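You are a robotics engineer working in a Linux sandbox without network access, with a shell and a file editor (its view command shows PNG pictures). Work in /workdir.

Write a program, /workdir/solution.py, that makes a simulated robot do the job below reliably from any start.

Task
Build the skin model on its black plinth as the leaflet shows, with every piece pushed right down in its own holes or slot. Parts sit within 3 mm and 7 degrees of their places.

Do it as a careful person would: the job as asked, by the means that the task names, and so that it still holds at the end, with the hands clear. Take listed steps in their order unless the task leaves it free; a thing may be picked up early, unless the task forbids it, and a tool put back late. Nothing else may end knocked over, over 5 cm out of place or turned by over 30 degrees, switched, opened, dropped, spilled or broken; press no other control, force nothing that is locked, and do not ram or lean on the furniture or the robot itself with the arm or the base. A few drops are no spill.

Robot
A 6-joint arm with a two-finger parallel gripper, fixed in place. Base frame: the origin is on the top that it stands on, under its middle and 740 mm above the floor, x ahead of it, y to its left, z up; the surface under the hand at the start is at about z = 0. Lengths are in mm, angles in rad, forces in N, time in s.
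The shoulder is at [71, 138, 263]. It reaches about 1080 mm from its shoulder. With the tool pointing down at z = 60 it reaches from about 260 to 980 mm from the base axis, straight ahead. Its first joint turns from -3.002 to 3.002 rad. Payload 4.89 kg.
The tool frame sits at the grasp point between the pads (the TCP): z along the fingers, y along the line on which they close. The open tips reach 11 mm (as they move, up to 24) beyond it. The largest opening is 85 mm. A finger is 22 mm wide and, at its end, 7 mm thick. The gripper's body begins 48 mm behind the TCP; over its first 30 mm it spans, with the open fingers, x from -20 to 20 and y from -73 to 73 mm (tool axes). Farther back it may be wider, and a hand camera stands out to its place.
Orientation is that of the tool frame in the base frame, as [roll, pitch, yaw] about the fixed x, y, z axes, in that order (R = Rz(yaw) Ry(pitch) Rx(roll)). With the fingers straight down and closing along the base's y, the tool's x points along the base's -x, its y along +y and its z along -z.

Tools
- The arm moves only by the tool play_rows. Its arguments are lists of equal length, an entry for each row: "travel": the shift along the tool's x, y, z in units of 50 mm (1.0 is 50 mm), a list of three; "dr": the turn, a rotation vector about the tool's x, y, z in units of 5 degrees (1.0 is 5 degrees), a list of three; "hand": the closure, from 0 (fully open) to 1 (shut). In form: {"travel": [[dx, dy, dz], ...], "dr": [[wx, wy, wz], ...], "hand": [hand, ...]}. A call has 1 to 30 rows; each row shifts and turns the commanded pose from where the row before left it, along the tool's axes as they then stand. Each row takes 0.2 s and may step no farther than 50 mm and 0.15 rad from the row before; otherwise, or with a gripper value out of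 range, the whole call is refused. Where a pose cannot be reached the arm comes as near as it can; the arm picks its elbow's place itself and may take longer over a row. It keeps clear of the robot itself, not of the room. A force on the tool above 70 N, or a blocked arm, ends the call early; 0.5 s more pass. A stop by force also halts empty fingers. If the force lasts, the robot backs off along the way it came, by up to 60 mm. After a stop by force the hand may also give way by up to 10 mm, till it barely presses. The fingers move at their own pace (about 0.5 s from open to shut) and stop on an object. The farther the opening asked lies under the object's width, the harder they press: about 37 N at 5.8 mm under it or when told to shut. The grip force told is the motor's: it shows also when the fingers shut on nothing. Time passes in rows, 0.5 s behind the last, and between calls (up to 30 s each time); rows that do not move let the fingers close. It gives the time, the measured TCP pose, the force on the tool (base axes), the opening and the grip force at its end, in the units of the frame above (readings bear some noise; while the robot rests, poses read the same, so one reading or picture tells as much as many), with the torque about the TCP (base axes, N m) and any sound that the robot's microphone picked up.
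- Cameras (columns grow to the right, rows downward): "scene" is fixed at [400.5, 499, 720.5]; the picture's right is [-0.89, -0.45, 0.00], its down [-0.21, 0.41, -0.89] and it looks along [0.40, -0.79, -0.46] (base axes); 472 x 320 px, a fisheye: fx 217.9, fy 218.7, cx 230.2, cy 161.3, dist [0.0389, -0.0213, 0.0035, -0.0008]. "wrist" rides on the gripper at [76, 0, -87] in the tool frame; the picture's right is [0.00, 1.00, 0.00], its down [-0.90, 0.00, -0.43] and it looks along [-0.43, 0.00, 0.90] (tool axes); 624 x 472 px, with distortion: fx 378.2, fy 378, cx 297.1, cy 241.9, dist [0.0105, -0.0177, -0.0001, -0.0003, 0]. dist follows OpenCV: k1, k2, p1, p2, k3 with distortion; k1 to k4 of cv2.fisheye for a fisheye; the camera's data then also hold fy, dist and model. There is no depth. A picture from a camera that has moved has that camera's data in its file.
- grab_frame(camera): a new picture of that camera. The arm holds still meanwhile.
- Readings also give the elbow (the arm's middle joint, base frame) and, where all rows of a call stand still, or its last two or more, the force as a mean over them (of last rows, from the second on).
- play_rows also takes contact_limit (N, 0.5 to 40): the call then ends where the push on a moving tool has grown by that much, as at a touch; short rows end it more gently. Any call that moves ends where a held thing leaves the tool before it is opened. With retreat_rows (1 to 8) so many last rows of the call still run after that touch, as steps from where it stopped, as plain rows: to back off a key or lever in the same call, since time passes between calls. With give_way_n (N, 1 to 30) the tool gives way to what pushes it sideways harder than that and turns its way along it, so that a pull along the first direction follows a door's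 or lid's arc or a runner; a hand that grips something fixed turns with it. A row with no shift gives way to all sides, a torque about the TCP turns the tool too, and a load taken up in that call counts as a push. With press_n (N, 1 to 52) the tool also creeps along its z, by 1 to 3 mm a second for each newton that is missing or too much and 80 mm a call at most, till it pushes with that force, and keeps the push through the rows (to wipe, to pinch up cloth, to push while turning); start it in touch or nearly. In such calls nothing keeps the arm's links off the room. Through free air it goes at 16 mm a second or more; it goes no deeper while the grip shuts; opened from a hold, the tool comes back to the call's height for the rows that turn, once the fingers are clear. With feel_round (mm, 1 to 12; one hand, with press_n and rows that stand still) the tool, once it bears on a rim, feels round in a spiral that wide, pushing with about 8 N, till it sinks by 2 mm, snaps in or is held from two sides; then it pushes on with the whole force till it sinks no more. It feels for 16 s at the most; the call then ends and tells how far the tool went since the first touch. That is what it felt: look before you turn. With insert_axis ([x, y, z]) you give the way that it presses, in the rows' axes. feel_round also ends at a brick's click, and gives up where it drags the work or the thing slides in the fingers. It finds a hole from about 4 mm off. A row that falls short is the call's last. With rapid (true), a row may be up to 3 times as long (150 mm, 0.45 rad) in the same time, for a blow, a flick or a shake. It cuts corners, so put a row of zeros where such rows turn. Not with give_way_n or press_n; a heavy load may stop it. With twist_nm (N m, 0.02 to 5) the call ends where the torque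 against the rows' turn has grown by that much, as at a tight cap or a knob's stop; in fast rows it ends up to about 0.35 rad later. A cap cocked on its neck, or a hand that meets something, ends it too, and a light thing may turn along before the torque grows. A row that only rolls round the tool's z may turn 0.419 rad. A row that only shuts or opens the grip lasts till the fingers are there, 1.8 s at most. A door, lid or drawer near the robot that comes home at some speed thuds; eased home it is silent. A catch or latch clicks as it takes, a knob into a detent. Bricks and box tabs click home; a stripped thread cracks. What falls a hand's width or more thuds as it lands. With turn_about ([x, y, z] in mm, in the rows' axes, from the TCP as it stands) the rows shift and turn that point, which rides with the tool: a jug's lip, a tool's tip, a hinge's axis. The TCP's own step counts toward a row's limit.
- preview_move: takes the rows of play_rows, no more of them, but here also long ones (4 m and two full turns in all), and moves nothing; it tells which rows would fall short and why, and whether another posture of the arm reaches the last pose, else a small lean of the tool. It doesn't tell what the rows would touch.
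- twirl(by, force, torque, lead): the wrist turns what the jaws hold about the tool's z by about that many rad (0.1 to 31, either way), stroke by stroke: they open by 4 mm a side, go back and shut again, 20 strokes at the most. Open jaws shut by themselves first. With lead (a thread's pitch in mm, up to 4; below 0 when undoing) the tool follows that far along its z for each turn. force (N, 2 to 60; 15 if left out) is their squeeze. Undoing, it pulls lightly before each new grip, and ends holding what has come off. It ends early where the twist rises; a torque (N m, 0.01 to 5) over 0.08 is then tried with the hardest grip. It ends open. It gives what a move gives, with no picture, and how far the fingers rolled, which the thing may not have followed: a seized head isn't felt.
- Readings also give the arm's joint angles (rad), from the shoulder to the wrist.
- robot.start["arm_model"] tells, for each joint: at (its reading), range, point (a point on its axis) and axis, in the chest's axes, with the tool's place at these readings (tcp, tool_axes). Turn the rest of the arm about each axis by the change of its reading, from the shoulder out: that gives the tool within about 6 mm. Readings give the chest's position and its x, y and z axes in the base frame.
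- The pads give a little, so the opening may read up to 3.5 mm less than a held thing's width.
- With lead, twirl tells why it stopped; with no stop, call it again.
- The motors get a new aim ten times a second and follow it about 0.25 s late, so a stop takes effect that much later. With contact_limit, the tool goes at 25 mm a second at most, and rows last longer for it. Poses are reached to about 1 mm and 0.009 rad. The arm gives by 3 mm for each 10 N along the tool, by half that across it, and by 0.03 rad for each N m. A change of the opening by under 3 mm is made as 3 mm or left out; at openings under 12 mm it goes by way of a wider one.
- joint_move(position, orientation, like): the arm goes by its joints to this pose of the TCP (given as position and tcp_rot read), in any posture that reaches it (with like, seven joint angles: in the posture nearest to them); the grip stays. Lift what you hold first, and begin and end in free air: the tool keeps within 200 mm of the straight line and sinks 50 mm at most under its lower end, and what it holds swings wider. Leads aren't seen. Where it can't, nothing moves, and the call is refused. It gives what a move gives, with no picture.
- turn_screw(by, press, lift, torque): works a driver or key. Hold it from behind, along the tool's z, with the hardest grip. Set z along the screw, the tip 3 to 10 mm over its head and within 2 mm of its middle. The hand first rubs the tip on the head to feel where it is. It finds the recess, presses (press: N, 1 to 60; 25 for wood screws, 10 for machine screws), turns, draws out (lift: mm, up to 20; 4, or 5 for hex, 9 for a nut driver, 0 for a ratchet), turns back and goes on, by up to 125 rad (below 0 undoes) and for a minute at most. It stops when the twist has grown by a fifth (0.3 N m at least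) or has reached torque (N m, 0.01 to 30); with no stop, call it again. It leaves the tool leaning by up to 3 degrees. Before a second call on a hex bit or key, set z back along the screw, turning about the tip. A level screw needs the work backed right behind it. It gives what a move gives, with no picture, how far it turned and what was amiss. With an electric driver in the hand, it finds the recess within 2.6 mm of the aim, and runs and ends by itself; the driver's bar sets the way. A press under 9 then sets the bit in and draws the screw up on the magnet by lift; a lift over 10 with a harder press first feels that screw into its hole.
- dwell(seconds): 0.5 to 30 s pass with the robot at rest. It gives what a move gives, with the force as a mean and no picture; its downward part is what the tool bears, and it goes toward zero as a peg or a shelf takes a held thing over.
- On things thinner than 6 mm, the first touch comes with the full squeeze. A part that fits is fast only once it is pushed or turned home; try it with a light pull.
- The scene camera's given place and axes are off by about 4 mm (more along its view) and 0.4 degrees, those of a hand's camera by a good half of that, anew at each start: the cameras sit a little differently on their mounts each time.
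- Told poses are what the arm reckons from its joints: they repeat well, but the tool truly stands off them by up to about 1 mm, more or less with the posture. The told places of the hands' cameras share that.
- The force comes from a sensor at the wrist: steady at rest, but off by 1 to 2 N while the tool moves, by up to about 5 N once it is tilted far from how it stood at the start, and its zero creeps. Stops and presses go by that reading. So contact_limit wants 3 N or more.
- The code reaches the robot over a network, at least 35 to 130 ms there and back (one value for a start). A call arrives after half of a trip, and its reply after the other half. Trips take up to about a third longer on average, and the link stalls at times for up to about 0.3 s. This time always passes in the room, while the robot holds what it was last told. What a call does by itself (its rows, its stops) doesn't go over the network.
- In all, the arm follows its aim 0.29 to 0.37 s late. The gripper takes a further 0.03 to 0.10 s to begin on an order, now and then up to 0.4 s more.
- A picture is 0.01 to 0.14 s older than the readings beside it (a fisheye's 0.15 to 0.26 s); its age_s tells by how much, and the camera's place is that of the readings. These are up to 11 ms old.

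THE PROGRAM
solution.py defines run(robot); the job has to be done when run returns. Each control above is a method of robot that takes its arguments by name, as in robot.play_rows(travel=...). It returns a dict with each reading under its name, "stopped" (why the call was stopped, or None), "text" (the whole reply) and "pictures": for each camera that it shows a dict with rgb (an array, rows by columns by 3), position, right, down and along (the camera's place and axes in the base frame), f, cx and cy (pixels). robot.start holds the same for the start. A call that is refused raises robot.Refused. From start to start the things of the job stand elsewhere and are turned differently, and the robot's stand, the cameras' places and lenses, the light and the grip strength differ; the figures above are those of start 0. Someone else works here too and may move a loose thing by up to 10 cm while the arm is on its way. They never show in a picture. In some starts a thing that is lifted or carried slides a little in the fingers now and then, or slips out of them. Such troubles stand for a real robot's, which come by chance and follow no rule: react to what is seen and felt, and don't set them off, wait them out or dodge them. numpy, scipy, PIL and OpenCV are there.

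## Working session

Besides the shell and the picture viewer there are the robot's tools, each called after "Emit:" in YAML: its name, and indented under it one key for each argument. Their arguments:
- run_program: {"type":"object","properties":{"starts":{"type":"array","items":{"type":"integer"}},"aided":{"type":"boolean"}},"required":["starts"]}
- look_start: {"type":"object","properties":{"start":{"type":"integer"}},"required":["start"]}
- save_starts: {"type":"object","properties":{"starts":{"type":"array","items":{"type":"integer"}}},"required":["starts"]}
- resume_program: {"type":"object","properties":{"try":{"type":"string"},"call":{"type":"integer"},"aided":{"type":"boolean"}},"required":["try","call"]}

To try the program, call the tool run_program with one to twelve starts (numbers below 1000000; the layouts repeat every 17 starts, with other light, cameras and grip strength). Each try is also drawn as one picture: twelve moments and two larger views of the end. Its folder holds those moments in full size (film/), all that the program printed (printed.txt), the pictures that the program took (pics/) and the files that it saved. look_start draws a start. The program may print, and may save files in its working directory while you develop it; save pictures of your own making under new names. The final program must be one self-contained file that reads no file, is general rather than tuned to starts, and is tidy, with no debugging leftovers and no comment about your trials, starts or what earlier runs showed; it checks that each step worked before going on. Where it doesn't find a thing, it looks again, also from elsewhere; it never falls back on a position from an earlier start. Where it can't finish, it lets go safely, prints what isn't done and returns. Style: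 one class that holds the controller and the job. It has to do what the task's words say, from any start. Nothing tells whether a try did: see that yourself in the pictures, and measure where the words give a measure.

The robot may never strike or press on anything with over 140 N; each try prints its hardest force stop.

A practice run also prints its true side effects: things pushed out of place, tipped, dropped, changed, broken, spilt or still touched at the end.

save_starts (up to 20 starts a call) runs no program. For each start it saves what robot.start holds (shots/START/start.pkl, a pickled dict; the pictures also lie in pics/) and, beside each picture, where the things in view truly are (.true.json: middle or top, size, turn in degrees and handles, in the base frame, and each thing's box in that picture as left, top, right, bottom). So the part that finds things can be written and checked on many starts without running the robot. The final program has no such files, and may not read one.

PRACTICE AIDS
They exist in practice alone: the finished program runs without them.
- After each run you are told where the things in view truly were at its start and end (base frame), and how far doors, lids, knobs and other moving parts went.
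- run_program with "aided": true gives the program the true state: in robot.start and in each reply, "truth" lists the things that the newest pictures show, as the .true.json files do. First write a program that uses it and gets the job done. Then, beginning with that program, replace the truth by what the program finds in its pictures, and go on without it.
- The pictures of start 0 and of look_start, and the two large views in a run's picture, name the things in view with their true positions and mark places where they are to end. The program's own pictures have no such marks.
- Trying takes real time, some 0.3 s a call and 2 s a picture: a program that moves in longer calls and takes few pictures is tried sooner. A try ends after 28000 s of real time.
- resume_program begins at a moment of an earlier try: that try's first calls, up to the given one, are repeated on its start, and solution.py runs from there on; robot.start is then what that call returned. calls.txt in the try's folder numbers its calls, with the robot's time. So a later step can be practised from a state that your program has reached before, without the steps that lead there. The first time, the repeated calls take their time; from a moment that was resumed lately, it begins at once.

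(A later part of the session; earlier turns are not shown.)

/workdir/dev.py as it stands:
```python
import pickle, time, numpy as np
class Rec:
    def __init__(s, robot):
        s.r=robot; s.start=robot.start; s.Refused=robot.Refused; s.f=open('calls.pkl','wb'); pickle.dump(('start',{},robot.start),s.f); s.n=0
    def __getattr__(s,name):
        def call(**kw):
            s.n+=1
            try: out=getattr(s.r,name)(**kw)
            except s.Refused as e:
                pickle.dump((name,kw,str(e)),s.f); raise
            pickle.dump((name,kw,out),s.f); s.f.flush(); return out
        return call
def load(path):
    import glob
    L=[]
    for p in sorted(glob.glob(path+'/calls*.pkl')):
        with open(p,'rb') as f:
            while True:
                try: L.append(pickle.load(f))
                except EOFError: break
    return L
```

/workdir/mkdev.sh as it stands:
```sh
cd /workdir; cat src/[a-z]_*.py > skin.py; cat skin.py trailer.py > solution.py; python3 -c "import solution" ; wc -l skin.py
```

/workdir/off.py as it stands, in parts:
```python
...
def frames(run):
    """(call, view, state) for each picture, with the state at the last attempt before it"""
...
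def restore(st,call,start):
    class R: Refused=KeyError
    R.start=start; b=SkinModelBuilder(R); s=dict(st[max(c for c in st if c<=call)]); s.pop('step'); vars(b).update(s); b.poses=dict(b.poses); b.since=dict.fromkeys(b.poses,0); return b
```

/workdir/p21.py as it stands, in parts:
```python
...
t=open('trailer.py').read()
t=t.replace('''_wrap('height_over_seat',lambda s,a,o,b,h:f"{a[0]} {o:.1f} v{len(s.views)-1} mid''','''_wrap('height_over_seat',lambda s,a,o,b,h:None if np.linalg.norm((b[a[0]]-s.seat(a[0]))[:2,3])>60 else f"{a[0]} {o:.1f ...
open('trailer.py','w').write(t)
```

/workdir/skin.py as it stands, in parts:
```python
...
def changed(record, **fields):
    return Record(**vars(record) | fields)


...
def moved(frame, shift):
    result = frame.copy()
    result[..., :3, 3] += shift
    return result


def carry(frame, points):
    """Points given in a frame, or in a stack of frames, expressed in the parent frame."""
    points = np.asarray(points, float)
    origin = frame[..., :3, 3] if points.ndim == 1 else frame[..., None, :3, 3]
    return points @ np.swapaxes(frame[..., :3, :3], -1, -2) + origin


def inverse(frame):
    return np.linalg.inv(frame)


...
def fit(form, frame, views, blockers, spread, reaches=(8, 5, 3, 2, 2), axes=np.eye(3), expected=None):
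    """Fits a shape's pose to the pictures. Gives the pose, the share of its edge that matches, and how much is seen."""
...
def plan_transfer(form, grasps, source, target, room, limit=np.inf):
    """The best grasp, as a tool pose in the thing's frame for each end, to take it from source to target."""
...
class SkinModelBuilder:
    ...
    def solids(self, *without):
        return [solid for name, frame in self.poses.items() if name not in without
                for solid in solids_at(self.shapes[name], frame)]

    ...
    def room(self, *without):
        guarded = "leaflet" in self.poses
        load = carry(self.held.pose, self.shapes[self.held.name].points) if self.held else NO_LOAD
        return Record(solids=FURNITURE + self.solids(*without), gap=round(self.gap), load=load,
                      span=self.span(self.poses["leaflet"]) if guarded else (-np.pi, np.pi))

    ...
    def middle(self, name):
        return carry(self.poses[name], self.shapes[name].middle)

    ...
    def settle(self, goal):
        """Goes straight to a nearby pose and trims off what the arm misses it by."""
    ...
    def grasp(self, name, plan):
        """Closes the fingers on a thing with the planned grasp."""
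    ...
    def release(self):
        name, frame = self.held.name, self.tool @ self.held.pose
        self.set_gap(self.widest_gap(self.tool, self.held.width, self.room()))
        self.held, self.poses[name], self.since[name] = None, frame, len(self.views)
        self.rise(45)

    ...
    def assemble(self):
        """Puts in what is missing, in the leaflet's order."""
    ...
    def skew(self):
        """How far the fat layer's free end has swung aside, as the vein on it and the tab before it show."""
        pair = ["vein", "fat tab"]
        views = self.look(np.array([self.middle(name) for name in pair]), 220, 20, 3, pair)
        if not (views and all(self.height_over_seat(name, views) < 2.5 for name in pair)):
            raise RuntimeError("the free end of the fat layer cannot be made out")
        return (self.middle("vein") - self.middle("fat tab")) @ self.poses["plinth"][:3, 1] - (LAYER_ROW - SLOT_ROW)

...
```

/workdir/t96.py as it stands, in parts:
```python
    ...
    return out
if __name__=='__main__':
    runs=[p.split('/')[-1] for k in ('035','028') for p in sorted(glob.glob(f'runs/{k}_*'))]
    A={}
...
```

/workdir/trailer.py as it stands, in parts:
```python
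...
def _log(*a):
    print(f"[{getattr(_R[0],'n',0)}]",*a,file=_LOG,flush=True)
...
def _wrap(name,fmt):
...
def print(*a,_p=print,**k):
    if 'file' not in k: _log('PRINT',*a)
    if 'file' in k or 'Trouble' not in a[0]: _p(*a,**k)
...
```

```bash
cd /workdir && cat > t97.py <<'E'
from off import *
import glob,sys
from multiprocessing import Pool
def one(run):
    F,st,start=frames(run)
    c=min(k for k in st if st[k]['step'].startswith('advance'))
    b=restore(st,c,start); out={}
    name='plinth'; vs=[v for v in F if v.call<=c][-2:]
    form=b.shapes[name]; T=b.poses[name]; bl=b.solids(name)
    E=fit(changed(form,outlines=form.outlines[1:]),T,vs,bl,(2,2,.3,.05,.05,2),(5,4,3,2,2),T[:3,:3])
    for k in (0,1,3,5):
        h=changed(form,outlines=form.outlines[k:k+(2 if k else 1)],middle=form.outlines[k].points.mean(0))
        H=fit(h,E.pose,vs,bl,(3,3,.02,.01,.01,.01),(4,3,2,2),T[:3,:3])
        if H.match>.5: out[name,tuple(np.round(h.middle[:2],1))]=carry(inverse(E.pose)@H.pose,h.middle)[:2]
    return out
if __name__=='__main__':
    runs=[p.split('/')[-1] for k in ('035','028') for p in sorted(glob.glob(f'runs/{k}_*'))]
    A={}
    with Pool(2) as p:
        for r in p.imap(one,runs):
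            for k,v in r.items(): A.setdefault(k,[]).append(v)
    for k,v in A.items(): print(k[0],np.array(k[1]),len(v),np.median(v,0),np.std(v,0))
E
python3 t97.py
```

```text
plinth [0. 0.] 15 [ 0.02 -0.14] [0.29 0.18]
plinth [-78. -45.] 15 [-77.97 -45.  ] [0.09 0.01]
plinth [ 12. -45.] 15 [ 12.02 -45.01] [0.03 0.03]
plinth [ 90. -45.] 15 [ 89.98 -45.  ] [0.07 0.02]
```

```bash
cd /workdir && cat > hookskew.py <<'E'

def _true_skew():
    T={t['name']:np.array(t['centre'][:2]) for t in (_R[0].truth or [])}
    try:
        d=T['fat name tab']-T.get('epidermis name tab',T['dermis name tab']); d=d/np.linalg.norm(d); y=np.array([-d[1],d[0]])
        return [round(float((T[n]-T['fat name tab'])@y-65),1) for n in ('model vein','model artery')]
    except KeyError: return None
_wrap('skew',lambda s,a,o,b,h:f"{o:.2f} true {_true_skew()}")
_sq=_B.square_up; _once=[0]
def square_up(self):
    if not _once[0]:
        _once[0]=1
        for sign in (1,-1):
            self.assemble(); skew=self.skew(); vein=self.poses['vein']
            plan=plan_transfer(self.shapes["vein"], self.grasps["vein"], vein, vein, self.room("vein"))
            self.built.remove('vein'); self.grasp('vein',plan); _log('FORCED',sign)
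            self.settle(moved(self.tool,(3.5*sign-skew)*self.poses['plinth'][:3,1])); self.release(); self.assemble()
            if sign>0: _sq(self)
    _sq(self)
_B.square_up=square_up
E
cat skin.py trailer.py hookskew.py > solution.py; python3 -c "import solution"; awk 'length>120' skin.py
```

```text
(no output)
```

Emit:
run_program:
  starts: [2020,2021,2022,2023,2024,2025,2026,2027]
  aided: true

```text
start 2020: the program ran to its end; ended at 1242 s after 693 calls; force stops 0; side effects: none; picture: runs/037_start2020/film.png
truly, at the start (base frame, mm): skin model plinth middle [573.0, -30.0, 50.0], turned 127.0 degrees; fat layer middle [296.0, -173.0, 19.0], turned 44.0 degrees; dermis layer middle [354.0, -233.0, 24.0], turned 44.0 degrees; epidermis layer middle [459.0, -243.0, 11.0], turned 55.0 degrees; model artery middle [954.0, 216.0, 15.0], turned 97.0 degrees; model vein middle [873.0, 307.0, 15.0], turned -26.0 degrees; model sweat gland middle [817.0, 105.0, 13.0], turned -131.0 degrees; model mole middle [775.0, 87.0, 17.0], turned 15.0 degrees; model oil gland middle [754.0, 263.0, 22.0], turned 61.0 degrees; model nerve ending middle [921.0, 261.0, 20.0], turned 147.0 degrees; model hair middle [671.0, 173.0, 57.0], turned 45.0 degrees; model hair middle [696.0, 198.0, 57.0], turned 45.0 degrees; model hair middle [720.0, 223.0, 57.0], turned 45.0 degrees; epidermis name tab middle [747.0, 189.0, 22.0], turned 45.0 degrees; dermis name tab middle [793.0, 235.0, 22.0], turned 45.0 degrees; fat name tab middle [702.0, 143.0, 22.0], turned 45.0 degrees
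truly, at the end (base frame, mm): skin model plinth middle [573.0, -30.0, 50.0], turned 127.0 degrees; fat layer middle [557.0, -41.0, 33.0], turned 127.0 degrees; dermis layer middle [580.0, -72.0, 68.0], turned 127.0 degrees; epidermis layer middle [604.0, -104.0, 95.0], turned 127.0 degrees; model artery middle [513.0, 19.0, 51.0], turned -53.0 degrees; model vein middle [493.0, 45.0, 51.0], turned 127.0 degrees; model sweat gland middle [547.0, -7.0, 95.0], turned 98.0 degrees; model mole middle [592.0, -113.0, 103.0], turned -53.0 degrees; model oil gland middle [572.0, -41.0, 94.0], turned -113.0 degrees; model nerve ending middle [540.0, -38.0, 96.0], turned 48.0 degrees; model hair middle [598.0, -75.0, 101.0], turned -113.0 degrees; model hair middle [613.0, -97.0, 101.0], turned 127.0 degrees; model hair middle [630.0, -118.0, 101.0], turned 83.0 degrees; epidermis name tab middle [656.0, -65.0, 36.0], turned -53.0 degrees; dermis name tab middle [602.0, 7.0, 36.0], turned 127.0 degrees; fat name tab middle [555.0, 70.0, 36.0], turned 127.0 degrees
The skin model is built.

start 2021: the program ran to its end; ended at 1356 s after 697 calls; force stops 0; side effects: none; picture: runs/037_start2021/film.png
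truly, at the start (base frame, mm): skin model plinth middle [552.0, -6.0, 50.0], turned -92.0 degrees; fat layer middle [295.0, -182.0, 19.0], turned 45.0 degrees; dermis layer middle [354.0, -240.0, 24.0], turned 45.0 degrees; epidermis layer middle [379.0, -335.0, 11.0], turned 39.0 degrees; model artery middle [916.0, 167.0, 20.0], turned 136.0 degrees; model sweat gland middle [787.0, 58.0, 23.0], turned 77.0 degrees; model mole middle [845.0, 114.0, 12.0], turned -131.0 degrees; model oil gland middle [743.0, 256.0, 22.0], turned -156.0 degrees; model nerve ending middle [806.0, 355.0, 20.0], turned 42.0 degrees; model hair middle [676.0, 177.0, 57.0], turned 46.0 degrees; model hair middle [700.0, 203.0, 57.0], turned 46.0 degrees; model hair middle [725.0, 228.0, 57.0], turned 46.0 degrees; epidermis name tab middle [752.0, 194.0, 22.0], turned 46.0 degrees; dermis name tab middle [797.0, 241.0, 22.0], turned 46.0 degrees; fat name tab middle [707.0, 148.0, 22.0], turned 46.0 degrees; skin model leaflet middle [374.0, 191.0, 133.0], turned 46.0 degrees
truly, at the end (base frame, mm): skin model plinth middle [551.0, -7.0, 50.0], turned -92.0 degrees; fat layer middle [571.0, -7.0, 33.0], turned -92.0 degrees; dermis layer middle [572.0, 31.0, 68.0], turned -92.0 degrees; epidermis layer middle [574.0, 71.0, 95.0], turned -92.0 degrees; model artery middle [568.0, -82.0, 51.0], turned -92.0 degrees; model vein middle [567.0, -114.0, 51.0], turned 89.0 degrees; model sweat gland middle [558.0, -41.0, 95.0], turned 134.0 degrees; model mole middle [589.0, 70.0, 103.0], turned -136.0 degrees; model oil gland middle [559.0, 1.0, 94.0], turned -128.0 degrees; model nerve ending middle [582.0, -21.0, 96.0], turned 160.0 degrees; model hair middle [563.0, 99.0, 101.0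], turned 28.0 degrees; model hair middle [561.0, 72.0, 101.0], turned -78.0 degrees; model hair middle [560.0, 45.0, 101.0], turned -33.0 degrees; epidermis name tab middle [508.0, 73.0, 36.0], turned 88.0 degrees; dermis name tab middle [505.0, -17.0, 36.0], turned 88.0 degrees; fat name tab middle [503.0, -95.0, 36.0], turned -92.0 degrees
The skin model is built.

start 2022: the program ran to its end; ended at 1166 s after 611 calls; force stops 0; side effects: none; picture: runs/037_start2022/film.png
truly, at the start (base frame, mm): skin model plinth middle [416.0, -421.0, 50.0], turned -174.0 degrees; fat layer middle [335.0, -712.0, 19.0], turned 92.0 degrees; dermis layer middle [418.0, -710.0, 24.0], turned 92.0 degrees; epidermis layer middle [501.0, -707.0, 11.0], turned 92.0 degrees; model artery middle [492.0, -90.0, 21.0], turned 90.0 degrees; model vein middle [413.0, 4.0, 6.0], turned -81.0 degrees; model nerve ending middle [516.0, 12.0, 20.0], turned 94.0 degrees; model parts tray middle [420.0, -130.0, 18.0], turned 90.0 degrees
truly, at the end (base frame, mm): skin model plinth middle [416.0, -421.0, 50.0], turned -174.0 degrees; fat layer middle [417.0, -441.0, 33.0], turned -174.0 degrees; dermis layer middle [455.0, -437.0, 68.0], turned -174.0 degrees; epidermis layer middle [494.0, -433.0, 95.0], turned -174.0 degrees; model artery middle [343.0, -449.0, 51.0], turned -174.0 degrees; model vein middle [310.0, -453.0, 51.0], turned 5.0 degrees; model sweat gland middle [381.0, -432.0, 95.0], turned 21.0 degrees; model mole middle [495.0, -448.0, 103.0], turned -100.0 degrees; model oil gland middle [423.0, -429.0, 94.0], turned 126.0 degrees; model nerve ending middle [404.0, -454.0, 96.0], turned 72.0 degrees; model hair middle [467.0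, -423.0, 101.0], turned -9.0 degrees; model hair middle [520.0, -417.0, 101.0], turned 72.0 degrees; model hair middle [493.0, -420.0, 101.0], turned -69.0 degrees; epidermis name tab middle [489.0, -368.0, 36.0], turned -173.0 degrees; dermis name tab middle [399.0, -377.0, 36.0], turned -174.0 degrees; fat name tab middle [321.0, -386.0, 36.0], turned 6.0 degrees
The skin model is built.

start 2023: the program ran to its end; ended at 1233 s after 660 calls; force stops 0; side effects: none; picture: runs/037_start2023/film.png
truly, at the start (base frame, mm): skin model plinth middle [616.0, 31.0, 50.0], turned -48.0 degrees; fat layer middle [301.0, -179.0, 19.0], turned 45.0 degrees; dermis layer middle [359.0, -238.0, 24.0], turned 45.0 degrees; epidermis layer middle [418.0, -297.0, 11.0], turned 45.0 degrees; model artery middle [780.0, 288.0, 19.0], turned -14.0 degrees; model vein middle [859.0, 248.0, 17.0], turned -52.0 degrees; model sweat gland middle [821.0, 104.0, 23.0], turned -175.0 degrees; model oil gland middle [834.0, 188.0, 24.0], turned -90.0 degrees; model nerve ending middle [718.0, 295.0, 20.0], turned 41.0 degrees; model hair middle [668.0, 181.0, 57.0], turned 45.0 degrees; model hair middle [693.0, 205.0, 57.0], turned 45.0 degrees; model hair middle [718.0, 230.0, 57.0], turned 45.0 degrees; epidermis name tab middle [745.0, 196.0, 22.0], turned 45.0 degrees; dermis name tab middle [790.0, 242.0, 22.0], turned 45.0 degrees; fat name tab middle [699.0, 150.0, 22.0], turned 45.0 degrees; skin model leaflet middle [390.0, 210.0, 133.0], turned 38.0 degrees
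truly, at the end (base frame, mm): skin model plinth middle [616.0, 31.0, 50.0], turned -48.0 degrees; fat layer middle [631.0, 44.0, 33.0], turned -48.0 degrees; dermis layer middle [605.0, 73.0, 68.0], turned -48.0 degrees; epidermis layer middle [578.0, 102.0, 95.0], turned -48.0 degrees; model artery middle [682.0, -12.0, 51.0], turned -48.0 degrees; model vein middle [704.0, -36.0, 51.0], turned 133.0 degrees; model sweat gland middle [645.0, 11.0, 95.0], turned -177.0 degrees; model mole middle [590.0, 112.0, 103.0], turned -163.0 degrees; model oil gland middle [617.0, 42.0, 94.0], turned -140.0 degrees; model nerve ending middle [649.0, 42.0, 96.0], turned 8.0 degrees; model hair middle [586.0, 75.0, 101.0], turned -33.0 degrees; model hair middle [551.0, 115.0, 101.0], turned -124.0 degrees; model hair middle [569.0, 96.0, 101.0], turned -94.0 degrees; epidermis name tab middle [530.0, 59.0, 36.0], turned 133.0 degrees; dermis name tab middle [591.0, -8.0, 36.0], turned -48.0 degrees; fat name tab middle [644.0, -66.0, 36.0], turned -48.0 degrees
The skin model is built.

start 2024: the program ran to its end; ended at 1404 s after 719 calls; force stops 0; side effects: none; picture: runs/037_start2024/film.png
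truly, at the start (base frame, mm): skin model plinth middle [532.0, 10.0, 50.0], turned 127.0 degrees; fat layer middle [268.0, -128.0, 19.0], turned 41.0 degrees; dermis layer middle [322.0, -190.0, 24.0], turned 41.0 degrees; epidermis layer middle [377.0, -253.0, 11.0], turned 41.0 degrees; model artery middle [815.0, 190.0, 21.0], turned 45.0 degrees; model vein middle [853.0, 319.0, 15.0], turned 24.0 degrees; model sweat gland middle [774.0, 119.0, 23.0], turned -13.0 degrees; model oil gland middle [660.0, 331.0, 8.0], turned -135.0 degrees; model nerve ending middle [747.0, 343.0, 24.0], turned -141.0 degrees; model hair middle [682.0, 265.0, 57.0], turned 45.0 degrees; epidermis name tab middle [709.0, 231.0, 22.0], turned 45.0 degrees; dermis name tab middle [755.0, 277.0, 22.0], turned 45.0 degrees; fat name tab middle [663.0, 185.0, 22.0], turned 45.0 degrees; skin model leaflet middle [322.0, 219.0, 133.0], turned 41.0 degrees
truly, at the end (base frame, mm): skin model plinth middle [531.0, 10.0, 50.0], turned 127.0 degrees; fat layer middle [515.0, -2.0, 33.0], turned 127.0 degrees; dermis layer middle [538.0, -32.0, 68.0], turned 127.0 degrees; epidermis layer middle [562.0, -64.0, 95.0], turned 127.0 degrees; model artery middle [470.0, 58.0, 51.0], turned 127.0 degrees; model vein middle [450.0, 84.0, 51.0], turned -53.0 degrees; model sweat gland middle [505.0, 33.0, 95.0], turned -47.0 degrees; model mole middle [550.0, -73.0, 103.0], turned 36.0 degrees; model oil gland middle [530.0, 0.0, 94.0], turned -75.0 degrees; model nerve ending middle [498.0, 2.0, 96.0], turned 108.0 degrees; model hair middle [572.0, -57.0, 101.0], turned -113.0 degrees; model hair middle [588.0, -78.0, 101.0], turned 22.0 degrees; model hair middle [556.0, -36.0, 101.0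], turned -53.0 degrees; epidermis name tab middle [614.0, -26.0, 36.0], turned 127.0 degrees; dermis name tab middle [560.0, 47.0, 36.0], turned 127.0 degrees; fat name tab middle [513.0, 109.0, 36.0], turned -53.0 degrees
The skin model is built.

start 2025: the program ran to its end; ended at 1186 s after 642 calls; force stops 0; side effects: none; picture: runs/037_start2025/film.png
truly, at the start (base frame, mm): skin model plinth middle [611.0, 13.0, 50.0], turned 82.0 degrees; dermis layer middle [806.0, -212.0, 24.0], turned 135.0 degrees; model artery middle [308.0, 344.0, 15.0], turned -65.0 degrees; model vein middle [433.0, 283.0, 21.0], turned 4.0 degrees; model sweat gland middle [460.0, 213.0, 23.0], turned 57.0 degrees; model mole middle [499.0, 193.0, 17.0], turned 38.0 degrees; model oil gland middle [196.0, 251.0, 18.0], turned 19.0 degrees; model nerve ending middle [268.0, 187.0, 24.0], turned -44.0 degrees; model hair middle [376.0, 96.0, 57.0], turned 133.0 degrees; model hair middle [352.0, 122.0, 57.0], turned 133.0 degrees; model hair middle [328.0, 147.0, 57.0], turned 133.0 degrees; epidermis name tab middle [363.0, 173.0, 22.0], turned 133.0 degrees; dermis name tab middle [319.0, 221.0, 22.0], turned 133.0 degrees; fat name tab middle [407.0, 125.0, 22.0], turned 133.0 degrees; model parts tray middle [383.0, 198.0, 18.0], turned 133.0 degrees
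truly, at the end (base frame, mm): skin model plinth middle [611.0, 13.0, 50.0], turned 82.0 degrees; fat layer middle [591.0, 15.0, 33.0], turned 82.0 degrees; dermis layer middle [586.0, -22.0, 68.0], turned 82.0 degrees; epidermis layer middle [581.0, -61.0, 95.0], turned 82.0 degrees; model artery middle [601.0, 89.0, 51.0], turned -97.0 degrees; model vein middle [605.0, 122.0, 51.0], turned 82.0 degrees; model sweat gland middle [608.0, 48.0, 95.0], turned 34.0 degrees; model mole middle [566.0, -59.0, 103.0], turned 62.0 degrees; model oil gland middle [602.0, 6.0, 94.0], turned 24.0 degrees; model nerve ending middle [582.0, 31.0, 96.0], turned 172.0 degrees; model hair middle [592.0, -63.0, 101.0], turned -172.0 degrees; model hair middle [589.0, -90.0, 101.0], turned 68.0 degrees; model hair middle [596.0, -36.0, 101.0], turned -143.0 degrees; epidermis name tab middle [645.0, -71.0, 36.0], turned 83.0 degrees; dermis name tab middle [657.0, 18.0, 36.0], turned 82.0 degrees; fat name tab middle [668.0, 96.0, 36.0], turned 82.0 degrees
The skin model is built.

start 2026: the program ran to its end; ended at 1265 s after 687 calls; force stops 0; side effects: none; picture: runs/037_start2026/film.png
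truly, at the start (base frame, mm): skin model plinth middle [561.0, -4.0, 50.0], turned 132.0 degrees; fat layer middle [342.0, -121.0, 19.0], turned 46.0 degrees; dermis layer middle [402.0, -178.0, 24.0], turned 46.0 degrees; epidermis layer middle [502.0, -186.0, 11.0], turned 35.0 degrees; model artery middle [805.0, 325.0, 6.0], turned -166.0 degrees; model vein middle [883.0, 287.0, 15.0], turned -119.0 degrees; model sweat gland middle [820.0, 103.0, 23.0], turned -32.0 degrees; model mole middle [766.0, 81.0, 17.0], turned 119.0 degrees; model oil gland middle [822.0, 183.0, 24.0], turned 147.0 degrees; model nerve ending middle [921.0, 229.0, 20.0], turned -170.0 degrees; model hair middle [662.0, 184.0, 57.0], turned 44.0 degrees; model hair middle [687.0, 208.0, 57.0], turned 44.0 degrees; model hair middle [712.0, 233.0, 57.0], turned 44.0 degrees; epidermis name tab middle [739.0, 198.0, 22.0], turned 44.0 degrees; dermis name tab middle [785.0, 243.0, 22.0], turned 44.0 degrees; fat name tab middle [692.0, 153.0, 22.0], turned 44.0 degrees
truly, at the end (base frame, mm): skin model plinth middle [561.0, -4.0, 50.0], turned 132.0 degrees; fat layer middle [546.0, -17.0, 33.0], turned 132.0 degrees; dermis layer middle [572.0, -46.0, 68.0], turned 132.0 degrees; epidermis layer middle [598.0, -76.0, 95.0], turned 132.0 degrees; model artery middle [497.0, 40.0, 51.0], turned -48.0 degrees; model vein middle [474.0, 64.0, 51.0], turned -48.0 degrees; model sweat gland middle [533.0, 16.0, 95.0], turned 145.0 degrees; model mole middle [587.0, -86.0, 103.0], turned -34.0 degrees; model oil gland middle [561.0, -15.0, 94.0], turned 39.0 degrees; model nerve ending middle [529.0, -15.0, 96.0], turned -3.0 degrees; model hair middle [608.0, -68.0, 101.0], turned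 -124.0 degrees; model hair middle [625.0, -89.0, 101.0], turned -4.0 degrees; model hair middle [590.0, -48.0, 101.0], turned -111.0 degrees; epidermis name tab middle [646.0, -32.0, 36.0], turned 132.0 degrees; dermis name tab middle [586.0, 35.0, 36.0], turned -48.0 degrees; fat name tab middle [534.0, 93.0, 36.0], turned -48.0 degrees
The skin model is built.

start 2027: the program ran to its end; ended at 1206 s after 665 calls; force stops 0; side effects: none; picture: runs/037_start2027/film.png
truly, at the start (base frame, mm): skin model plinth middle [560.0, -40.0, 50.0], turned 122.0 degrees; fat layer middle [293.0, -188.0, 19.0], turned 48.0 degrees; dermis layer middle [355.0, -244.0, 24.0], turned 48.0 degrees; epidermis layer middle [417.0, -299.0, 11.0], turned 48.0 degrees; model artery middle [930.0, 236.0, 15.0], turned 133.0 degrees; model vein middle [863.0, 278.0, 6.0], turned 144.0 degrees; model sweat gland middle [814.0, 108.0, 12.0], turned 39.0 degrees; model mole middle [776.0, 82.0, 17.0], turned -176.0 degrees; model oil gland middle [963.0, 222.0, 18.0], turned 146.0 degrees; model nerve ending middle [734.0, 272.0, 24.0], turned -87.0 degrees; model hair middle [668.0, 180.0, 57.0], turned 45.0 degrees; model hair middle [693.0, 205.0, 57.0], turned 45.0 degrees; model hair middle [718.0, 230.0, 57.0], turned 45.0 degrees; epidermis name tab middle [745.0, 196.0, 22.0], turned 45.0 degrees; dermis name tab middle [791.0, 242.0, 22.0], turned 45.0 degrees; fat name tab middle [699.0, 150.0, 22.0], turned 45.0 degrees
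truly, at the end (base frame, mm): skin model plinth middle [560.0, -39.0, 50.0], turned 122.0 degrees; fat layer middle [543.0, -49.0, 33.0], turned 121.0 degrees; dermis layer middle [563.0, -81.0, 68.0], turned 121.0 degrees; epidermis layer middle [584.0, -115.0, 95.0], turned 122.0 degrees; model artery middle [504.0, 15.0, 51.0], turned 121.0 degrees; model vein middle [487.0, 43.0, 51.0], turned -58.0 degrees; model sweat gland middle [536.0, -13.0, 95.0], turned -121.0 degrees; model mole middle [571.0, -122.0, 103.0], turned 137.0 degrees; model oil gland middle [557.0, -49.0, 94.0], turned -54.0 degrees; model nerve ending middle [526.0, -44.0, 96.0], turned 32.0 degrees; model hair middle [594.0, -110.0, 101.0], turned 120.0 degrees; model hair middle [609.0, -133.0, 101.0], turned 136.0 degrees; model hair middle [580.0, -86.0, 101.0], turned 60.0 degrees; epidermis name tab middle [639.0, -82.0, 36.0], turned 122.0 degrees; dermis name tab middle [593.0, -6.0, 36.0], turned -58.0 degrees; fat name tab middle [552.0, 61.0, 36.0], turned -58.0 degrees
The skin model is built.
```

```bash
cd /workdir; for d in runs/037_*; do echo "== $d"; grep -E 'skew|FORCED|Trouble' $d/dev.txt | cut -c1-90 | tr '\n' ';'; echo; done; for r in 035 037; do echo $r feel_round $(cat runs/${r}_*/dev.txt | grep -c feel_round); done
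```

```text
== runs/037_start2020
[579] skew -0.88 true [-0.2, -1.4] (9s);[588] FORCED 1;[603] skew 2.89 true [2.5, 1.5] (9s);[624] skew 0.12 true [-0.3, 0.1] (8s);[630] skew 0.39 true [-0.3, 0.1] (8s);[639] FORCED -1;[655] skew -2.25 true [-2.4, -1.6] (9s);[675] skew -0.15 true [-0.4, -0.8] (8s);
== runs/037_start2021
[356] PRINT Trouble: the sweat gland does not lie as it seemed to.;[586] skew -0.00 true [0.6, 0.6] (16s);[594] FORCED 1;[607] skew 2.12 true [2.7, 2.5] (8s);[628] skew -0.30 true [-0.3, 0.5] (9s);[634] skew -0.29 true [-0.4, 0.6] (9s);[641] FORCED -1;[657] skew -2.67 true [-2.5, -1.4] (9s);[679] skew -0.00 true [-0.5, -0.4] (9s);
== runs/037_start2022
[137] PRINT Trouble: the artery does not lie as it seemed to.;[510] skew 0.58 true [0.4, 1.1] (12s);[519] FORCED 1;[535] skew 2.55 true [3.4, 3.0] (9s);[555] skew 0.73 true [1.4, 1.0] (9s);[561] skew 0.79 true [1.4, 1.0] (8s);[571] FORCED -1;[584] skew -2.76 true [-2.6, -2.0] (9s);[608] skew 0.03 true [0.4, -0.0] (9s);
== runs/037_start2023
[545] skew 1.39 true [1.0, 1.6] (10s);[554] FORCED 1;[568] skew 2.60 true [3.1, 2.3] (9s);[589] skew 0.18 true [1.0, 0.9] (9s);[595] skew 0.66 true [1.0, 0.9] (10s);[603] FORCED -1;[619] skew -2.67 true [-2.6, -2.0] (9s);[642] skew -0.12 true [-0.5, -0.5] (9s);
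== runs/037_start2024
[137] PRINT Trouble: the epidermis layer does not lie as it seemed to.;[185] PRINT Trouble: the artery does not lie as it seemed to.;[610] skew 0.86 true [0.4, 0.6] (9s);[618] FORCED 1;[631] skew 2.55 true [3.2, 2.0] (9s);[651] skew -0.24 true [0.4, 0.6] (10s);[657] skew -0.02 true [0.3, 0.7] (9s);[667] FORCED -1;[680] skew -2.41 true [-2.4, -2.2] (8s);[701] skew 0.10 true [0.4, -0.0] (8s);
== runs/037_start2025
[537] skew -0.80 true [-0.9, -1.4] (9s);[544] FORCED 1;[558] skew 2.57 true [3.1, 2.5] (10s);[578] skew 0.64 true [1.0, 1.5] (9s);[584] skew 0.50 true [1.0, 1.5] (9s);[591] FORCED -1;[604] skew -2.16 true [-2.0, -1.6] (9s);[624] skew 0.62 true [1.0, 0.4] (9s);
== runs/037_start2026
[580] skew 2.41 true [2.6, 1.5] (9s);[587] FORCED 1;[600] skew 2.62 true [3.3, 2.2] (9s);[621] skew 0.66 true [1.2, 0.7] (9s);[627] skew 0.52 true [1.2, 0.7] (8s);[634] FORCED -1;[648] skew -1.59 true [-2.4, -2.1] (9s);[669] skew -0.68 true [-1.0, -2.1] (10s);
== runs/037_start2027
[560] skew 1.53 true [1.2, 1.4] (10s);[570] FORCED 1;[586] skew 3.11 true [2.5, 2.7] (9s);[609] skew -0.44 true [-1.1, 0.5] (9s);[615] skew -0.12 true [-1.1, 0.5] (9s);[624] FORCED -1;[640] skew -2.32 true [-2.3, -0.9] (9s);[662] skew -0.06 true [-0.1, -0.1] (8s);
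035 feel_round 16
037 feel_round 19
```

```bash
cd /workdir && sh mkdev.sh; cp skin.py solution.py; cp skin.py final_candidate_038.py; awk 'length>120' solution.py | wc -l; grep -nE 'open\(|np\.load|pickle|imwrite|truth|TODO|debug|_log' solution.py; grep -c '^class ' solution.py
```

```text
1842 skin.py
0
1
```

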